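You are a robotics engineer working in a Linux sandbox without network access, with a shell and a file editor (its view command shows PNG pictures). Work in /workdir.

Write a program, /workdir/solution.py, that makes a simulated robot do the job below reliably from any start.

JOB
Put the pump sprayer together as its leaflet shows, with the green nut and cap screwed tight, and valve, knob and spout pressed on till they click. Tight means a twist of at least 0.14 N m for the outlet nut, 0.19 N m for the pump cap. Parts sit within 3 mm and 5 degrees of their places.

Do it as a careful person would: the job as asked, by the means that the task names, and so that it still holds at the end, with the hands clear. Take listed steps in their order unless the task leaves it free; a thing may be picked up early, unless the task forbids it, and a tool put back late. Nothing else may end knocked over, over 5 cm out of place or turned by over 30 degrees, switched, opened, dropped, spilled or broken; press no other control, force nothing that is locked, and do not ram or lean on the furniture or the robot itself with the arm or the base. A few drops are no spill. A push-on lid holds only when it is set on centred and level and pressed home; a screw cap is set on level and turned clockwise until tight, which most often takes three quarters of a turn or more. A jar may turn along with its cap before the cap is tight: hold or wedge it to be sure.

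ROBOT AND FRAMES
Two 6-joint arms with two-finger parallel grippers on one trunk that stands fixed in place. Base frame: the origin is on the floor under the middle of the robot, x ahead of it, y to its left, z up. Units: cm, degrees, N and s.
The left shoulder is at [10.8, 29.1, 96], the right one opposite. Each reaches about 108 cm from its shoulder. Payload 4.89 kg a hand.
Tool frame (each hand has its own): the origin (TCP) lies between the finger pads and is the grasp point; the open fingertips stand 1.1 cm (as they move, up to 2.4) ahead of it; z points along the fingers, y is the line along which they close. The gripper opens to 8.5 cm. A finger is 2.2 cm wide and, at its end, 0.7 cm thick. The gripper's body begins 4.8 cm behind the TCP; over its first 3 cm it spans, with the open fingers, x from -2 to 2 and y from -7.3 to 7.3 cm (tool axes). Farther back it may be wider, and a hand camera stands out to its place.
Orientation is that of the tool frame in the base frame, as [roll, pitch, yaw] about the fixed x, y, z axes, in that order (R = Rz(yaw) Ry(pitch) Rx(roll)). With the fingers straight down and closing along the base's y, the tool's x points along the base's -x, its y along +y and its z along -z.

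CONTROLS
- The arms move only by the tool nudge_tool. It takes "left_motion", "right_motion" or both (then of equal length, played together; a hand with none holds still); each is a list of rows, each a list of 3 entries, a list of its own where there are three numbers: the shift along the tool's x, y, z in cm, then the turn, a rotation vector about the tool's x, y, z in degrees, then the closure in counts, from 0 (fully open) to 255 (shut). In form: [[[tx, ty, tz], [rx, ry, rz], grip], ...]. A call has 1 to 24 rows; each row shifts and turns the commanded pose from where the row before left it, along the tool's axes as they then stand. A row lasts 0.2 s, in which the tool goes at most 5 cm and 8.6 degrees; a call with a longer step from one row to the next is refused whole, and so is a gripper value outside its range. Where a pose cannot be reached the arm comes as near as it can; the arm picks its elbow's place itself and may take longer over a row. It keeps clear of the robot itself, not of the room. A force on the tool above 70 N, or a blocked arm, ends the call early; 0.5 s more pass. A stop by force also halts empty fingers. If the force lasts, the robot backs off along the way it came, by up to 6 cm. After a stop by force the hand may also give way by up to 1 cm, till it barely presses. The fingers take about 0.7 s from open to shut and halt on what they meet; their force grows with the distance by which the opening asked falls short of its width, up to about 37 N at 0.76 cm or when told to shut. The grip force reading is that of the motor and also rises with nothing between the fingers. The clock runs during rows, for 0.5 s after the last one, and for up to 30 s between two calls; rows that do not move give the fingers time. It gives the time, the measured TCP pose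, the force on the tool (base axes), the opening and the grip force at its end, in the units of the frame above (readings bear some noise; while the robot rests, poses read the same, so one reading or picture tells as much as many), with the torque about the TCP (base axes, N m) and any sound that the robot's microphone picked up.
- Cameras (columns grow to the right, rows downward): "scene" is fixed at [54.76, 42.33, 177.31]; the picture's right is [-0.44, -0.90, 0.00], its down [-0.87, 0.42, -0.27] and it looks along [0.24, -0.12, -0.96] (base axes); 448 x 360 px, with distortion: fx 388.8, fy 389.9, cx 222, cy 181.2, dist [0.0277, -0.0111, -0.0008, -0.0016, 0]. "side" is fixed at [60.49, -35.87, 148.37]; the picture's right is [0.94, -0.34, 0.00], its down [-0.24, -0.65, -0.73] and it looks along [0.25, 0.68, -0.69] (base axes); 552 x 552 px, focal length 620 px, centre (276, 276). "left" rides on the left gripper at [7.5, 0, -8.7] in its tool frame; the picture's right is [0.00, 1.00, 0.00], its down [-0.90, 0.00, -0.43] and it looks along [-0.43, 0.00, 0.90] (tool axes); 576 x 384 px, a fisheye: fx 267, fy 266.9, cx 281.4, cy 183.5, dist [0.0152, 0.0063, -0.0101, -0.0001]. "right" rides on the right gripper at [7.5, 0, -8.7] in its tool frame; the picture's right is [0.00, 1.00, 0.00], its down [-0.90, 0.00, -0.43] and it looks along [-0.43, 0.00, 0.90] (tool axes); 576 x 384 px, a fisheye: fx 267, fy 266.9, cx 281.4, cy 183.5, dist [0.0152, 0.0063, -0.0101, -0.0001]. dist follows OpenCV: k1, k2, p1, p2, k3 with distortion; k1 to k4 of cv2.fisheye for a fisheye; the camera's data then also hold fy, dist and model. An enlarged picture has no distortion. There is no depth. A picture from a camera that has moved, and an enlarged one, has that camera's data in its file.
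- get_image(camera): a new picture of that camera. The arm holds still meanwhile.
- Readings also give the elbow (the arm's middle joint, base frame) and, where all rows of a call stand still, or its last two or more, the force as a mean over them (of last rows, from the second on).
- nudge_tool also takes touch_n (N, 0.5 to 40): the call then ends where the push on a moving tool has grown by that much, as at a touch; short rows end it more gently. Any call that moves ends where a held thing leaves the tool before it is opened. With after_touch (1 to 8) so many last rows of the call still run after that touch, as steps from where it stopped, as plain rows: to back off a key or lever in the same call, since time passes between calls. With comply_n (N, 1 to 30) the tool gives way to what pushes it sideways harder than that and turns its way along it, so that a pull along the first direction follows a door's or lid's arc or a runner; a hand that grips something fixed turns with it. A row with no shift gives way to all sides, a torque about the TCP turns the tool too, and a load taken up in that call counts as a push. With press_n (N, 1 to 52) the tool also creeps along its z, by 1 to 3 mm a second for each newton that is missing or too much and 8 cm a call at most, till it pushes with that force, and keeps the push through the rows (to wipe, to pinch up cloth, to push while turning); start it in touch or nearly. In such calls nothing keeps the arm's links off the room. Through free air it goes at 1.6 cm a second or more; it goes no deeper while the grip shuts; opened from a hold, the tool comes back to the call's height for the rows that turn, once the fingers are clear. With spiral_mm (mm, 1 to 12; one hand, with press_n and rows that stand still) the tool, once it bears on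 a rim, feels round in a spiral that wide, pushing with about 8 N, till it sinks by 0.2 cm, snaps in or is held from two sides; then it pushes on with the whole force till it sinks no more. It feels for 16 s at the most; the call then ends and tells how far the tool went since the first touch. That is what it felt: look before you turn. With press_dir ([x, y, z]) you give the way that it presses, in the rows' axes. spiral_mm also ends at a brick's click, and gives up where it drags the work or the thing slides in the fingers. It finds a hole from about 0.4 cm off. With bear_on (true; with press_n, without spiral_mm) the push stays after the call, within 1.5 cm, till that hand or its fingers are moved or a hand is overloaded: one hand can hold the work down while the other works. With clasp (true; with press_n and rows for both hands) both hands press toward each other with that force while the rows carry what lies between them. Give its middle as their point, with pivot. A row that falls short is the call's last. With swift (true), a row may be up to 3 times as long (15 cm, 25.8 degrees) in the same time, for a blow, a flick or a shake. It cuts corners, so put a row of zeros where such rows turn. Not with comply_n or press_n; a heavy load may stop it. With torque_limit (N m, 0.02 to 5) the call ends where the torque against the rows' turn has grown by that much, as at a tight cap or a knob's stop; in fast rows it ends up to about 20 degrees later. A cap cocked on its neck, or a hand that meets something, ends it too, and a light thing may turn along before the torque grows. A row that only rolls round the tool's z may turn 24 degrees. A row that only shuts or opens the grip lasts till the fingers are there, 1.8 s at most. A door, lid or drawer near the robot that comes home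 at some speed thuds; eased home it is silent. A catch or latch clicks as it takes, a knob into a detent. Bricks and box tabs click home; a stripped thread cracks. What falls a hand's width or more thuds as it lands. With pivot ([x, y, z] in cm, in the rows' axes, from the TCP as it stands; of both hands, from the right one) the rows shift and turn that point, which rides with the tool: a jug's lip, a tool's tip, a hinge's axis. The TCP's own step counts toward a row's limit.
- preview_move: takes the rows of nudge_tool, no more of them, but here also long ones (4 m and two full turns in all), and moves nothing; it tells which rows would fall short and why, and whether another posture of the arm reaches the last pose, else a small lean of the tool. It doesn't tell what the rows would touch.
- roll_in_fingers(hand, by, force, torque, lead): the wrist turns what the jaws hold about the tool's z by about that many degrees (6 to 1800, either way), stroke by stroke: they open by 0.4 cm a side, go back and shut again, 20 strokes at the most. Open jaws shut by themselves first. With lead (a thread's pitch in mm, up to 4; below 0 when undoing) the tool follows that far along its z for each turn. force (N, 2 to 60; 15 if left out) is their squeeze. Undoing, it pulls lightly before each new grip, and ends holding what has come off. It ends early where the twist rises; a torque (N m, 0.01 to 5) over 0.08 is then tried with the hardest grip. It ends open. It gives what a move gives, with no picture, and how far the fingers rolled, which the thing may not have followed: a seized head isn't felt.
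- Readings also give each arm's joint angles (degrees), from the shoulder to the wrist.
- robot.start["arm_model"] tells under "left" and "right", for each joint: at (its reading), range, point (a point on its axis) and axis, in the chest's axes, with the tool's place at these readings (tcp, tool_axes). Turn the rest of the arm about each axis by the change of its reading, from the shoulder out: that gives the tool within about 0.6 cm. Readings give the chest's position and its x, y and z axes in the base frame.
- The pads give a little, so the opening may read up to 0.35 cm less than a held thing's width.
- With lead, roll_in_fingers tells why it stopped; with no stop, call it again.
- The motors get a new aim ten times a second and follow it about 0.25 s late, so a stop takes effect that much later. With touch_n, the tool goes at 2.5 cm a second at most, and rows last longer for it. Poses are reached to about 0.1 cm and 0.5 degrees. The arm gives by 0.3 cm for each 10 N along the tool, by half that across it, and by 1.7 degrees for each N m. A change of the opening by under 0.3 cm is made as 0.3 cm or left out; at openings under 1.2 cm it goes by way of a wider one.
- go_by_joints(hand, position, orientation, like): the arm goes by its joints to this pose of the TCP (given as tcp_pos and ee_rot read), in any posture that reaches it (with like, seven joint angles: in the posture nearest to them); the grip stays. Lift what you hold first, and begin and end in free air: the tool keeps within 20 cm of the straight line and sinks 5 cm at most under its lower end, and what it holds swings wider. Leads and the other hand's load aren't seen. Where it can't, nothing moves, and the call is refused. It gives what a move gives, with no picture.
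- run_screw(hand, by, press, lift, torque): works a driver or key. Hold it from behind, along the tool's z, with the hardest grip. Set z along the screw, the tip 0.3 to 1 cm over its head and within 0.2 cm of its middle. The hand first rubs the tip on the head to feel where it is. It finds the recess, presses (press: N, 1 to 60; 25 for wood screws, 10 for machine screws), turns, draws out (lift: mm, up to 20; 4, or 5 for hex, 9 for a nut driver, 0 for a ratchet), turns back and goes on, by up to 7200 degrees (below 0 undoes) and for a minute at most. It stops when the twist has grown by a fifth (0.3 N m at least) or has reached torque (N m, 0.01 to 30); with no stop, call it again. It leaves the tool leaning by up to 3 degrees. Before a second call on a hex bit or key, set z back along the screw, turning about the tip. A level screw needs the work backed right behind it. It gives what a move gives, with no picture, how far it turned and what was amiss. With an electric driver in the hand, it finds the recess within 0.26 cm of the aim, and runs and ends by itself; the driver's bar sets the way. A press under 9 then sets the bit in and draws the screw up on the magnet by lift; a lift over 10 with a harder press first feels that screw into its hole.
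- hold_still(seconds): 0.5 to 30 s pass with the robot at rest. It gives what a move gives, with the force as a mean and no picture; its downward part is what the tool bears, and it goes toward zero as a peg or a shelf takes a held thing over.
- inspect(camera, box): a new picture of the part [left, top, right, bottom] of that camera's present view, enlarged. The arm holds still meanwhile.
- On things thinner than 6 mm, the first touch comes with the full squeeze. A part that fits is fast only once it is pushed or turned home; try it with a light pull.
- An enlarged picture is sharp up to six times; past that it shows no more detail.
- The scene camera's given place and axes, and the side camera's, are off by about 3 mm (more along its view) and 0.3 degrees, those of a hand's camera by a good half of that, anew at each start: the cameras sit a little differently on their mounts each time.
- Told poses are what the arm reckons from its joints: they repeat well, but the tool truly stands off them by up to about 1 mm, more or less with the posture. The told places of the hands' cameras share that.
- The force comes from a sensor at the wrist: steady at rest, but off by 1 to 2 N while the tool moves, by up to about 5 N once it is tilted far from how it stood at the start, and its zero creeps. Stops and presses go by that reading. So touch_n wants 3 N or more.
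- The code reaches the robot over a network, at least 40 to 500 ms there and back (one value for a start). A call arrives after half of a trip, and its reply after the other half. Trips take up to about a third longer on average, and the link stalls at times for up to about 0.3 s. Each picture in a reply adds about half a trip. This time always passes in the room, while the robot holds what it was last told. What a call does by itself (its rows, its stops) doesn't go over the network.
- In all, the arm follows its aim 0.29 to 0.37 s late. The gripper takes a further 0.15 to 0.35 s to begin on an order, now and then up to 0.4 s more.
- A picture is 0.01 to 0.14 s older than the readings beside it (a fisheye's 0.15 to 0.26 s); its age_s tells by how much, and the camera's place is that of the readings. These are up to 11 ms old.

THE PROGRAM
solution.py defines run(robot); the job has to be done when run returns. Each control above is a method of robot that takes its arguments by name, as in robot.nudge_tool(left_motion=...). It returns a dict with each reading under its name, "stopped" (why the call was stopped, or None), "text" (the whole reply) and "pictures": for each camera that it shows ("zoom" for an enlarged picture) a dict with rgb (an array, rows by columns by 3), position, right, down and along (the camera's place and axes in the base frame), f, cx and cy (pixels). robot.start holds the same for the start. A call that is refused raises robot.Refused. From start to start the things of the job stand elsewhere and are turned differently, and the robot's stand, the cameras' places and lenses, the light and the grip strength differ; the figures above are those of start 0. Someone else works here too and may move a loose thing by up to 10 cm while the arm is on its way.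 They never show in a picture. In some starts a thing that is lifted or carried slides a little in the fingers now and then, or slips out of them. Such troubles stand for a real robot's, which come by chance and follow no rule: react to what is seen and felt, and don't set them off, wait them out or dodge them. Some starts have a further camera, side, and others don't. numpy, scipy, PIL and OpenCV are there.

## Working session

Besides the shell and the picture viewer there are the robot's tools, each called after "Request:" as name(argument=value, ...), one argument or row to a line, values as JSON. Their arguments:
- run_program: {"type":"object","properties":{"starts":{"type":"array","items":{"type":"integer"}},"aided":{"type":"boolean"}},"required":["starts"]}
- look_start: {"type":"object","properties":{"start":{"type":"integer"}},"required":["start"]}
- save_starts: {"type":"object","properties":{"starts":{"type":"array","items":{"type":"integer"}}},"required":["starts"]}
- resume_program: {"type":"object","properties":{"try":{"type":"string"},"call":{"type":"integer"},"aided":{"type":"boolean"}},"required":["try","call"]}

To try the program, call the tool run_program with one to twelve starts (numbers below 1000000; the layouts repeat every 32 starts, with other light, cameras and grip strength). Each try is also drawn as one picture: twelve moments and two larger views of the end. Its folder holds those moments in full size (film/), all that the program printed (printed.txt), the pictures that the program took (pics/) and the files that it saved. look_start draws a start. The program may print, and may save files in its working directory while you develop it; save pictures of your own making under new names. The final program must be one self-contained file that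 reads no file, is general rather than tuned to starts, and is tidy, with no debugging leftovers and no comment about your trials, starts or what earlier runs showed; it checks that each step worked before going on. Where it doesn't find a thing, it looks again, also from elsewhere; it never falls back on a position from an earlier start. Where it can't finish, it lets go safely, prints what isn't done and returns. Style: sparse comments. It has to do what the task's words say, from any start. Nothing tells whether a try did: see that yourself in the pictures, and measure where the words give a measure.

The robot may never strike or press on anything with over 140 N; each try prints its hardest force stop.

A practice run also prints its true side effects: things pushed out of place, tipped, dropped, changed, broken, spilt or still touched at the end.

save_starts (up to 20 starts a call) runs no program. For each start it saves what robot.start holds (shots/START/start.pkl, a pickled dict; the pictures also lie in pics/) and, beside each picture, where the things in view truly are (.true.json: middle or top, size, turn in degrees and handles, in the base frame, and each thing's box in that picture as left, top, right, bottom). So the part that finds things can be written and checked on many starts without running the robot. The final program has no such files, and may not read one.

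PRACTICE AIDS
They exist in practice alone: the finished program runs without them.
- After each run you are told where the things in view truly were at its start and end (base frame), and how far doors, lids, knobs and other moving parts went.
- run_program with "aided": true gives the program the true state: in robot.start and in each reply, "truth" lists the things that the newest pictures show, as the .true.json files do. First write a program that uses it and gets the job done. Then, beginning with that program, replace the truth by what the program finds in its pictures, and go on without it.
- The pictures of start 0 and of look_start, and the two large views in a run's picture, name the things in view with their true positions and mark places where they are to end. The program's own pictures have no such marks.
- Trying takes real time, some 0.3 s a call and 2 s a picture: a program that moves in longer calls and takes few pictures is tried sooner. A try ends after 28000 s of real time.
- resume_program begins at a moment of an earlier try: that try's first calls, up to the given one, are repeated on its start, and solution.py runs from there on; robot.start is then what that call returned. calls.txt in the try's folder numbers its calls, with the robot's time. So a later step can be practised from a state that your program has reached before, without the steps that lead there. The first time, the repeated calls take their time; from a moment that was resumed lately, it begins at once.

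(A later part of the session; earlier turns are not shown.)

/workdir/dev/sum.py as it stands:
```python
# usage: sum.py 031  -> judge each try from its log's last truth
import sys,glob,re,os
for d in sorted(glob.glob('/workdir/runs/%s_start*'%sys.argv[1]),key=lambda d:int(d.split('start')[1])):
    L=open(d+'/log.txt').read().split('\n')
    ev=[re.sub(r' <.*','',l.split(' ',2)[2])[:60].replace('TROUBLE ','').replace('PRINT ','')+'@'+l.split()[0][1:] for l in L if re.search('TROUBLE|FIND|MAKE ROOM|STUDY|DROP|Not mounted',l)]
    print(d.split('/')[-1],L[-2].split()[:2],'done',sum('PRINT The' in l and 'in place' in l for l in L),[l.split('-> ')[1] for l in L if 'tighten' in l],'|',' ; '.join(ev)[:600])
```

Request:
run_program(
  starts=[0,4,10,11,12,15,8,14],
  aided=true,
)

```text
start 0: the program ran to its end; ended at 1979 s after 833 calls; force stops 0; side effects: none; picture: runs/032_start0/film.png
truly, at the start (base frame, cm): sprayer tank middle [88.3, 36.9, 78.5], turned -37.0 degrees; suction tube middle [84.8, 54.0, 79.1], turned -95.0 degrees; sealing ring middle [90.1, 6.8, 72.4], turned -141.0 degrees; pump barrel middle [89.3, 59.3, 76.9], turned 7.0 degrees; pump plunger middle [91.2, 53.5, 80.0], turned -95.0 degrees; outlet nut middle [103.5, 4.9, 73.4], turned -76.0 degrees; safety valve middle [70.6, 39.6, 73.2], turned -138.0 degrees; pump cap middle [67.0, 5.2, 73.5], turned 177.0 degrees; pump knob middle [77.6, 12.4, 73.5], turned -14.0 degrees; spray spout middle [69.6, 56.9, 72.9], turned -61.0 degrees
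truly, at the end (base frame, cm): sprayer tank middle [88.4, 36.2, 78.5], turned -62.0 degrees; suction tube middle [84.9, 42.8, 79.1], turned 163.0 degrees; sealing ring middle [87.1, 38.9, 82.8], turned 166.0 degrees; pump barrel middle [87.1, 38.9, 80.9], turned -19.0 degrees; pump plunger middle [87.1, 38.9, 83.7], turned -136.0 degrees; outlet nut middle [84.9, 42.9, 84.7], turned 155.0 degrees; safety valve middle [83.0, 36.7, 84.4], turned -162.0 degrees; pump cap middle [87.0, 38.8, 84.8], turned -161.0 degrees; pump knob middle [87.1, 38.9, 90.6], turned 9.0 degrees; spray spout middle [72.0, 55.4, 72.9], turned -57.0 degrees; parts block middle [91.0, 53.5, 75.7], turned -95.0 degrees; spout rest middle [77.2, 24.3, 73.2], turned -90.0 degrees
#159 tighten 40 28 0.01 -> 10 0.32
#226 STUDY barrel
#229 MAKE ROOM barrel None cpu 10
#399 tighten 30 16 0.00 -> 30 0.28
#425 STUDY spout
#428 MAKE ROOM spout None cpu 0
#440 FIND spout
#455 STUDY spout
#458 MAKE ROOM spout None cpu 0
#470 FIND spout
#833 Not mounted: DEV LIMIT
real cpu 1034

start 4: the program ran to its end; ended at 769 s after 476 calls; force stops 0; side effects: none; picture: runs/032_start4/film.png
truly, at the start (base frame, cm): sprayer tank middle [72.5, -36.3, 78.5], turned -74.0 degrees; suction tube middle [77.5, -19.8, 79.1], turned -131.0 degrees; sealing ring middle [46.1, -42.1, 72.4], turned 5.0 degrees; pump barrel middle [94.1, -32.3, 76.9], turned -47.0 degrees; pump plunger middle [82.4, -24.1, 80.0], turned -131.0 degrees; outlet nut middle [54.8, -62.1, 73.4], turned 40.0 degrees; safety valve middle [66.7, -57.7, 73.2], turned -132.0 degrees; pump cap middle [60.5, -24.8, 73.5], turned 165.0 degrees; pump knob middle [63.0, -50.8, 73.5], turned -155.0 degrees; spray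 spout middle [54.5, -47.8, 72.9], turned 90.0 degrees
truly, at the end (base frame, cm): sprayer tank middle [72.5, -35.9, 78.5], turned -87.0 degrees; suction tube middle [72.2, -28.4, 79.1], turned -148.0 degrees; sealing ring middle [72.4, -32.9, 82.8], turned 45.0 degrees; pump barrel middle [72.4, -33.0, 80.9], turned -57.0 degrees; pump plunger middle [72.4, -32.9, 83.6], turned -163.0 degrees; outlet nut middle [72.1, -28.3, 84.7], turned 37.0 degrees; safety valve middle [67.8, -33.2, 84.4], turned -154.0 degrees; pump cap middle [72.4, -32.9, 84.8], turned 132.0 degrees; pump knob middle [72.4, -32.9, 90.6], turned -137.0 degrees; spray spout middle [72.0, -27.0, 87.4], turned -86.0 degrees
truly, parts that move: brown carton right top flap turns from 90 (shut) to 0 (open) degrees: -0 at the start, -0 to -0 on the way, -0 at the end; brown carton right wall turns from 90 (shut) to 0 (open) degrees: 2 at the start, 2 to 2 on the way, 2 at the end
#144 tighten 40 28 0.01 -> 10 0.25
#393 tighten 25 16 0.02 -> 10 0.31
real cpu 64

start 10: the program ran to its end; ended at 2044 s after 903 calls; force stops 0; side effects: ps rest tipped; ps rest was pushed out of place; picture: runs/032_start10/film.png
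truly, at the start (base frame, cm): sprayer tank middle [91.6, 38.2, 78.5], turned 3.0 degrees; suction tube middle [84.1, 53.9, 79.1], turned -83.0 degrees; sealing ring middle [84.9, 4.8, 72.4], turned 121.0 degrees; pump barrel middle [98.5, 17.3, 76.9], turned 158.0 degrees; pump plunger middle [90.6, 54.7, 80.0], turned -83.0 degrees; outlet nut middle [106.5, 11.0, 73.4], turned -160.0 degrees; safety valve middle [76.9, 39.5, 73.2], turned -59.0 degrees; pump cap middle [81.4, 13.1, 73.5], turned 91.0 degrees; pump knob middle [71.8, 23.4, 73.5], turned 69.0 degrees; spray spout middle [98.8, 7.8, 72.9], turned 123.0 degrees
truly, at the end (base frame, cm): sprayer tank middle [91.3, 38.4, 78.5], turned 2.0 degrees; suction tube middle [83.6, 38.1, 79.1], turned -122.0 degrees; sealing ring middle [88.4, 38.3, 82.8], turned 135.0 degrees; pump barrel middle [88.2, 38.3, 80.9], turned 169.0 degrees; pump plunger middle [88.2, 38.3, 83.6], turned -98.0 degrees; outlet nut middle [83.7, 38.1, 84.7], turned 111.0 degrees; safety valve middle [88.5, 33.7, 84.4], turned 8.0 degrees; pump cap middle [88.3, 38.3, 84.8], turned 81.0 degrees; pump knob middle [88.2, 38.3, 90.6], turned 81.0 degrees; spray spout middle [75.6, 13.8, 73.3], turned -6.0 degrees; spout rest middle [77.0, 15.6, 74.2], turned -133.0 degrees
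#46 STUDY nut
#49 MAKE ROOM nut barrel cpu 7
#64 MAKE ROOM nut None cpu 4
#68 MAKE ROOM nut None cpu 4
#80 FIND nut
#182 tighten 40 28 0.01 -> 15 0.27
#191 FIND valve
#416 tighten 30 16 0.00 -> 15 0.30
#443 STUDY spout
#446 MAKE ROOM spout None cpu 0
#903 Not mounted: DEV LIMIT
real cpu 973

start 11: the program ran to its end; ended at 1032 s after 593 calls; force stops 0; side effects: none; picture: runs/032_start11/film.png
truly, at the start (base frame, cm): sprayer tank middle [75.7, 40.5, 78.5], turned -35.0 degrees; suction tube middle [65.3, 56.4, 79.1], turned -93.0 degrees; sealing ring middle [58.7, 20.7, 72.4], turned 12.0 degrees; pump barrel middle [89.1, 55.3, 76.9], turned -58.0 degrees; pump plunger middle [71.8, 56.1, 80.0], turned -93.0 degrees; outlet nut middle [79.6, 8.1, 73.4], turned -46.0 degrees; safety valve middle [75.5, 19.7, 73.2], turned 36.0 degrees; pump cap middle [87.9, 16.2, 73.5], turned -59.0 degrees; pump knob middle [82.0, 25.4, 73.5], turned 125.0 degrees; spray spout middle [61.8, 37.7, 72.9], turned -99.0 degrees; carton leaflet middle [73.1, -40.8, 85.3], turned 90.0 degrees; parts block middle [71.6, 56.1, 75.7], turned -93.0 degrees; spout rest middle [67.2, 29.3, 73.2], turned -90.0 degrees
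truly, at the end (base frame, cm): sprayer tank middle [75.2, 42.2, 78.5], turned -35.0 degrees; suction tube middle [69.0, 46.5, 79.1], turned -143.0 degrees; sealing ring middle [72.8, 43.9, 82.8], turned -5.0 degrees; pump barrel middle [72.7, 44.0, 80.9], turned -115.0 degrees; pump plunger middle [72.7, 44.0, 83.6], turned -104.0 degrees; outlet nut middle [69.0, 46.6, 84.7], turned -59.0 degrees; safety valve middle [70.1, 40.2, 84.4], turned -136.0 degrees; pump cap middle [72.7, 43.9, 84.9], turned -64.0 degrees; pump knob middle [72.7, 44.0, 90.6], turned 140.0 degrees; spray spout middle [67.9, 47.4, 87.4], turned -35.0 degrees
#145 tighten 40 28 -0.01 -> 10 0.26
#380 tighten 25 16 -0.01 -> 10 0.29
#421 STUDY spout
#434 FIND rest
#442 FIND rest
#450 FIND rest
#458 FIND rest
#466 FIND rest
#471 spout: the spout cannot be lined up; trying again
#474 FIND rest
real cpu 190

start 12: the program ran to its end; ended at 556 s after 338 calls; force stops 0; side effects: none; picture: runs/032_start12/film.png
truly, at the start (base frame, cm): sprayer tank middle [88.0, 34.8, 78.5], turned 81.0 degrees; suction tube middle [73.2, 51.0, 79.1], turned -62.0 degrees; sealing ring middle [81.8, 7.1, 72.4], turned -59.0 degrees; pump barrel middle [85.7, 20.0, 76.9], turned -36.0 degrees; pump plunger middle [78.9, 54.1, 80.0], turned -62.0 degrees; outlet nut middle [64.5, 21.0, 73.4], turned -169.0 degrees; safety valve middle [71.6, 5.9, 73.2], turned -18.0 degrees; pump cap middle [72.5, 16.1, 73.5], turned 81.0 degrees; pump knob middle [64.3, 44.2, 73.5], turned -3.0 degrees; spray spout middle [81.6, 6.6, 73.5], turned 153.0 degrees; parts block middle [78.7, 54.0, 75.7], turned -62.0 degrees
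truly, at the end (base frame, cm): sprayer tank middle [89.0, 34.4, 78.5], turned 74.0 degrees; suction tube middle [86.8, 27.1, 79.1], turned -83.0 degrees; sealing ring middle [71.4, 4.3, 72.4], turned -46.0 degrees; pump barrel middle [85.7, 20.0, 76.9], turned -36.0 degrees; pump plunger middle [78.9, 54.1, 80.0], turned -62.0 degrees; outlet nut middle [86.9, 27.1, 84.7], turned 157.0 degrees; safety valve middle [92.6, 30.3, 84.4], turned -157.0 degrees; pump cap middle [72.5, 16.1, 73.5], turned 81.0 degrees; pump knob middle [64.3, 44.2, 73.5], turned -3.0 degrees; spray spout middle [71.9, 3.4, 73.3], turned 167.0 degrees
#73 nut: the nut was missed; trying again
#80 FIND nut
#165 tighten 40 28 0.03 -> 20 0.23
#227 STUDY ring
#232 MAKE ROOM ring None cpu 6
#244 FIND ring
#253 ring: the fingers met something on their way to the ring; trying again
#263 ring: the fingers met something on their way to the ring; trying again
#273 ring: the fingers met something on their way to the ring; trying again
#283 ring: the fingers met something on their way to the ring; trying again
#333 Not mounted: ring, barrel, plunger, cap, knob, spout. The reason: the fingers met something on their way to the ring.
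real cpu 79

start 15: the program ran to its end; ended at 2053 s after 1145 calls; force stops 0; side effects: ps rest was pushed out of place; ps rest is still touched; ps spout is still touched; picture: runs/032_start15/film.png
truly, at the start (base frame, cm): sprayer tank middle [73.9, 35.4, 78.5], turned 3.0 degrees; suction tube middle [62.4, 48.9, 79.1], turned -88.0 degrees; sealing ring middle [78.5, 18.9, 72.4], turned -157.0 degrees; pump barrel middle [74.8, 56.5, 76.9], turned 25.0 degrees; pump plunger middle [68.9, 49.1, 80.0], turned -88.0 degrees; outlet nut middle [87.4, 7.5, 73.4], turned 63.0 degrees; safety valve middle [59.2, 20.5, 73.2], turned 147.0 degrees; pump cap middle [62.2, 11.8, 73.5], turned -39.0 degrees; pump knob middle [76.5, 8.0, 73.5], turned -155.0 degrees; spray spout middle [75.7, 22.1, 72.7], turned 40.0 degrees; parts block middle [68.7, 49.1, 75.7], turned -88.0 degrees; spout rest middle [67.2, 24.3, 73.2], turned -90.0 degrees
truly, at the end (base frame, cm): sprayer tank middle [72.3, 37.0, 78.5], turned 12.0 degrees; suction tube middle [65.0, 35.4, 79.1], turned -111.0 degrees; sealing ring middle [69.5, 36.3, 82.8], turned -141.0 degrees; pump barrel middle [69.4, 36.4, 80.9], turned 4.0 degrees; pump plunger middle [69.3, 36.4, 83.6], turned -96.0 degrees; outlet nut middle [64.9, 35.4, 84.7], turned 118.0 degrees; safety valve middle [70.4, 31.9, 84.4], turned -103.0 degrees; pump cap middle [69.4, 36.4, 84.8], turned 172.0 degrees; pump knob middle [69.3, 36.4, 90.6], turned -133.0 degrees; spray spout middle [68.5, 23.9, 78.0], turned 156.0 degrees; spout rest middle [67.3, 24.5, 76.1], turned -87.0 degrees; parts block middle [68.7, 49.1, 75.7], turned -88.0 degrees; sprayer leaflet middle [100.1, 36.1,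 85.3], turned -82.0 degrees
#46 STUDY nut
#51 MAKE ROOM nut spout cpu 4
#51 STUDY spout
#56 FIND spout
#84 FIND spout
#89 nut: there is no room to take the spout; trying again
#92 STUDY nut
#97 MAKE ROOM nut None cpu 7
#109 FIND nut
#211 tighten 40 28 0.01 -> 10 0.25
#1145 Not mounted: DEV LIMIT
real cpu 614

start 8: the program ran to its end; ended at 696 s after 445 calls; force stops 0; side effects: none; picture: runs/032_start8/film.png
truly, at the start (base frame, cm): sprayer tank middle [83.3, 43.7, 78.5], turned -21.0 degrees; suction tube middle [70.1, 58.2, 79.1], turned -79.0 degrees; sealing ring middle [79.8, 8.7, 72.4], turned -6.0 degrees; pump barrel middle [64.9, 44.3, 76.9], turned -150.0 degrees; pump plunger middle [76.4, 59.5, 80.0], turned -79.0 degrees; outlet nut middle [62.8, 11.7, 73.4], turned -7.0 degrees; safety valve middle [85.6, 26.4, 73.2], turned 175.0 degrees; pump cap middle [64.5, 29.8, 73.5], turned 96.0 degrees; pump knob middle [76.9, 16.4, 73.5], turned 87.0 degrees; spray spout middle [62.5, 19.7, 72.9], turned 50.0 degrees; parts block middle [76.2, 59.5, 75.7], turned -79.0 degrees
truly, at the end (base frame, cm): sprayer tank middle [83.8, 43.2, 78.5], turned -36.0 degrees; suction tube middle [77.7, 47.7, 79.1], turned -142.0 degrees; sealing ring middle [81.5, 45.0, 82.8], turned 7.0 degrees; pump barrel middle [81.3, 44.9, 80.9], turned -170.0 degrees; pump plunger middle [81.3, 44.9, 83.6], turned -107.0 degrees; outlet nut middle [77.6, 47.7, 84.7], turned 81.0 degrees; safety valve middle [78.6, 41.2, 84.4], turned -125.0 degrees; pump cap middle [81.4, 45.0, 84.9], turned 64.0 degrees; pump knob middle [81.3, 44.9, 90.6], turned 109.0 degrees; spray spout middle [76.6, 48.5, 87.4], turned -36.0 degrees
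#142 tighten 40 28 0.03 -> 5 0.25
#373 tighten 25 16 0.05 -> 25 0.28
real cpu 63

start 14: the program ran to its end; ended at 802 s after 492 calls; force stops 0; side effects: none; picture: runs/032_start14/film.png
truly, at the start (base frame, cm): sprayer tank middle [72.2, -20.1, 78.5], turned -65.0 degrees; suction tube middle [74.1, 3.8, 79.1], turned -154.0 degrees; sealing ring middle [70.5, -39.4, 72.4], turned -49.0 degrees; pump barrel middle [85.9, -8.4, 76.9], turned -37.0 degrees; pump plunger middle [77.0, -2.1, 80.0], turned -154.0 degrees; outlet nut middle [57.9, -55.3, 73.4], turned -48.0 degrees; safety valve middle [49.2, -23.8, 73.2], turned 28.0 degrees; pump cap middle [56.5, -11.9, 73.5], turned -149.0 degrees; pump knob middle [62.2, -31.1, 73.5], turned 171.0 degrees; spray spout middle [59.2, -41.3, 72.9], turned 150.0 degrees; spout rest middle [57.6, -23.3, 73.2], turned -135.0 degrees
truly, at the end (base frame, cm): sprayer tank middle [70.9, -20.4, 78.5], turned -82.0 degrees; suction tube middle [69.9, -12.9, 79.1], turned -178.0 degrees; sealing ring middle [70.4, -17.4, 82.8], turned -82.0 degrees; pump barrel middle [70.4, -17.5, 80.9], turned -62.0 degrees; pump plunger middle [70.4, -17.4, 83.6], turned 178.0 degrees; outlet nut middle [69.8, -12.9, 84.7], turned 51.0 degrees; safety valve middle [65.9, -18.1, 84.4], turned -164.0 degrees; pump cap middle [70.5, -17.4, 84.9], turned -167.0 degrees; pump knob middle [70.4, -17.4, 90.6], turned -176.0 degrees; spray spout middle [69.6, -11.5, 87.4], turned -82.0 degrees
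truly, parts that move: brown carton right top flap turns from 90 (shut) to 0 (open) degrees: -0 at the start, -0 to -0 on the way, -0 at the end
#161 tighten 40 28 0.01 -> 20 0.32
#406 tighten 25 16 0.02 -> 25 0.27
real cpu 68
```

```bash
cd /workdir && ls && wc -l src/*.py && cat build.sh && python3 dev/sum.py 032 | head -80
```

```text
__pycache__
build.sh
dev
mont.py
pics
runs
shots
solution.py
src
start0
tmp
  116 src/01_base.py
  197 src/02_shapes.py
  288 src/03_vision.py
  195 src/04_arm.py
  225 src/05_scene.py
   68 src/06_eyes.py
  306 src/07_hand.py
  340 src/08_job.py
  231 src/09_steps.py
 1966 total
#!/bin/bash
# usage: build.sh [dev files...]  -> solution.py
cd /workdir; cat src/*.py "$@" > solution.py; python3 -m py_compile solution.py && wc -l solution.py
032_start0 ['#833', 't1979'] done 8 ['10 0.32', '30 0.28'] | STUDY barrel@226 ; MAKE ROOM barrel None cpu 10@229 ; STUDY spout@425 ; MAKE ROOM spout None cpu 0@428 ; FIND spout@440 ; STUDY spout@455 ; MAKE ROOM spout None cpu 0@458 ; FIND spout@470 ; STUDY spout@485 ; MAKE ROOM spout None cpu 0@488 ; FIND spout@500 ; STUDY spout@515 ; MAKE ROOM spout None cpu 0@518 ; FIND spout@530 ; STUDY spout@545 ; MAKE ROOM spout None cpu 0@548 ; FIND spout@560 ; STUDY spout@575 ; MAKE ROOM spout None cpu 0@578 ; FIND spout@590 ; STUDY spout@605 ; MAKE ROOM spout None cpu 0@608 ; the spout cannot be taken the right way@620 ; FIND spout@623 ; STUDY spout@638 ; MAKE R
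032_start4 ['#472', 't760'] done 9 ['10 0.25', '10 0.31'] | 
032_start8 ['#441', 't686'] done 9 ['5 0.25', '25 0.28'] | 
032_start10 ['#903', 't2044'] done 8 ['15 0.27', '15 0.30'] | STUDY nut@46 ; MAKE ROOM nut barrel cpu 7@49 ; MAKE ROOM nut None cpu 4@64 ; MAKE ROOM nut None cpu 4@68 ; FIND nut@80 ; FIND valve@191 ; STUDY spout@443 ; MAKE ROOM spout None cpu 0@446 ; FIND spout@458 ; the arm was stopped: stopped in row 3 (left hand): t@484 ; the spout cannot be taken the right way@608 ; the spout cannot be made out in the fingers@689 ; the spout cannot be made out in the fingers@692 ; the spout cannot be made out in the fingers@695 ; FIND spout@699 ; STUDY spout@714 ; FIND spout@717 ; MAKE ROOM spout None cpu 0@722 ; FIND spout@726 ; MAKE ROOM spout None cpu 0@731 ; FIND
032_start11 ['#589', 't1022'] done 9 ['10 0.26', '10 0.29'] | STUDY spout@421 ; FIND rest@434 ; FIND rest@442 ; FIND rest@450 ; FIND rest@458 ; FIND rest@466 ; the spout cannot be lined up@471 ; FIND rest@474 ; FIND rest@482 ; the spout cannot be made out in the fingers@506 ; the spout cannot be made out in the fingers@509 ; there is no room to put the spout there@509 ; FIND spout@513
032_start12 ['#333', 't543'] done 3 ['20 0.23'] | the nut was missed@73 ; FIND nut@80 ; STUDY ring@227 ; MAKE ROOM ring None cpu 6@232 ; FIND ring@244 ; the fingers met something on their way to the ring@253 ; the fingers met something on their way to the ring@263 ; the fingers met something on their way to the ring@273 ; the fingers met something on their way to the ring@283 ; the fingers met something on their way to the ring@293 ; the fingers met something on their way to the ring@303 ; the fingers met something on their way to the ring@313 ; the fingers met something on their way to the ring@323 ; the fingers met something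 on their way to
032_start14 ['#488', 't789'] done 9 ['20 0.32', '25 0.27'] | 
032_start15 ['#1145', 't2053'] done 8 ['10 0.25', '10 0.31'] | STUDY nut@46 ; MAKE ROOM nut spout cpu 4@51 ; STUDY spout@51 ; FIND spout@56 ; FIND spout@84 ; there is no room to take the spout@89 ; STUDY nut@92 ; MAKE ROOM nut None cpu 7@97 ; FIND nut@109 ; the fingers met something on their way to the ring@261 ; the fingers met something on their way to the ring@271 ; the fingers met something on their way to the ring@281 ; the fingers met something on their way to the ring@291 ; FIND cap@358 ; the cap does not go in@490 ; the cap does not go in@605 ; the cap does not go in@722 ; the cap does not go in@838 ; FIND spout@1035 ; STUDY spout@1051 ; MAKE ROOM
```

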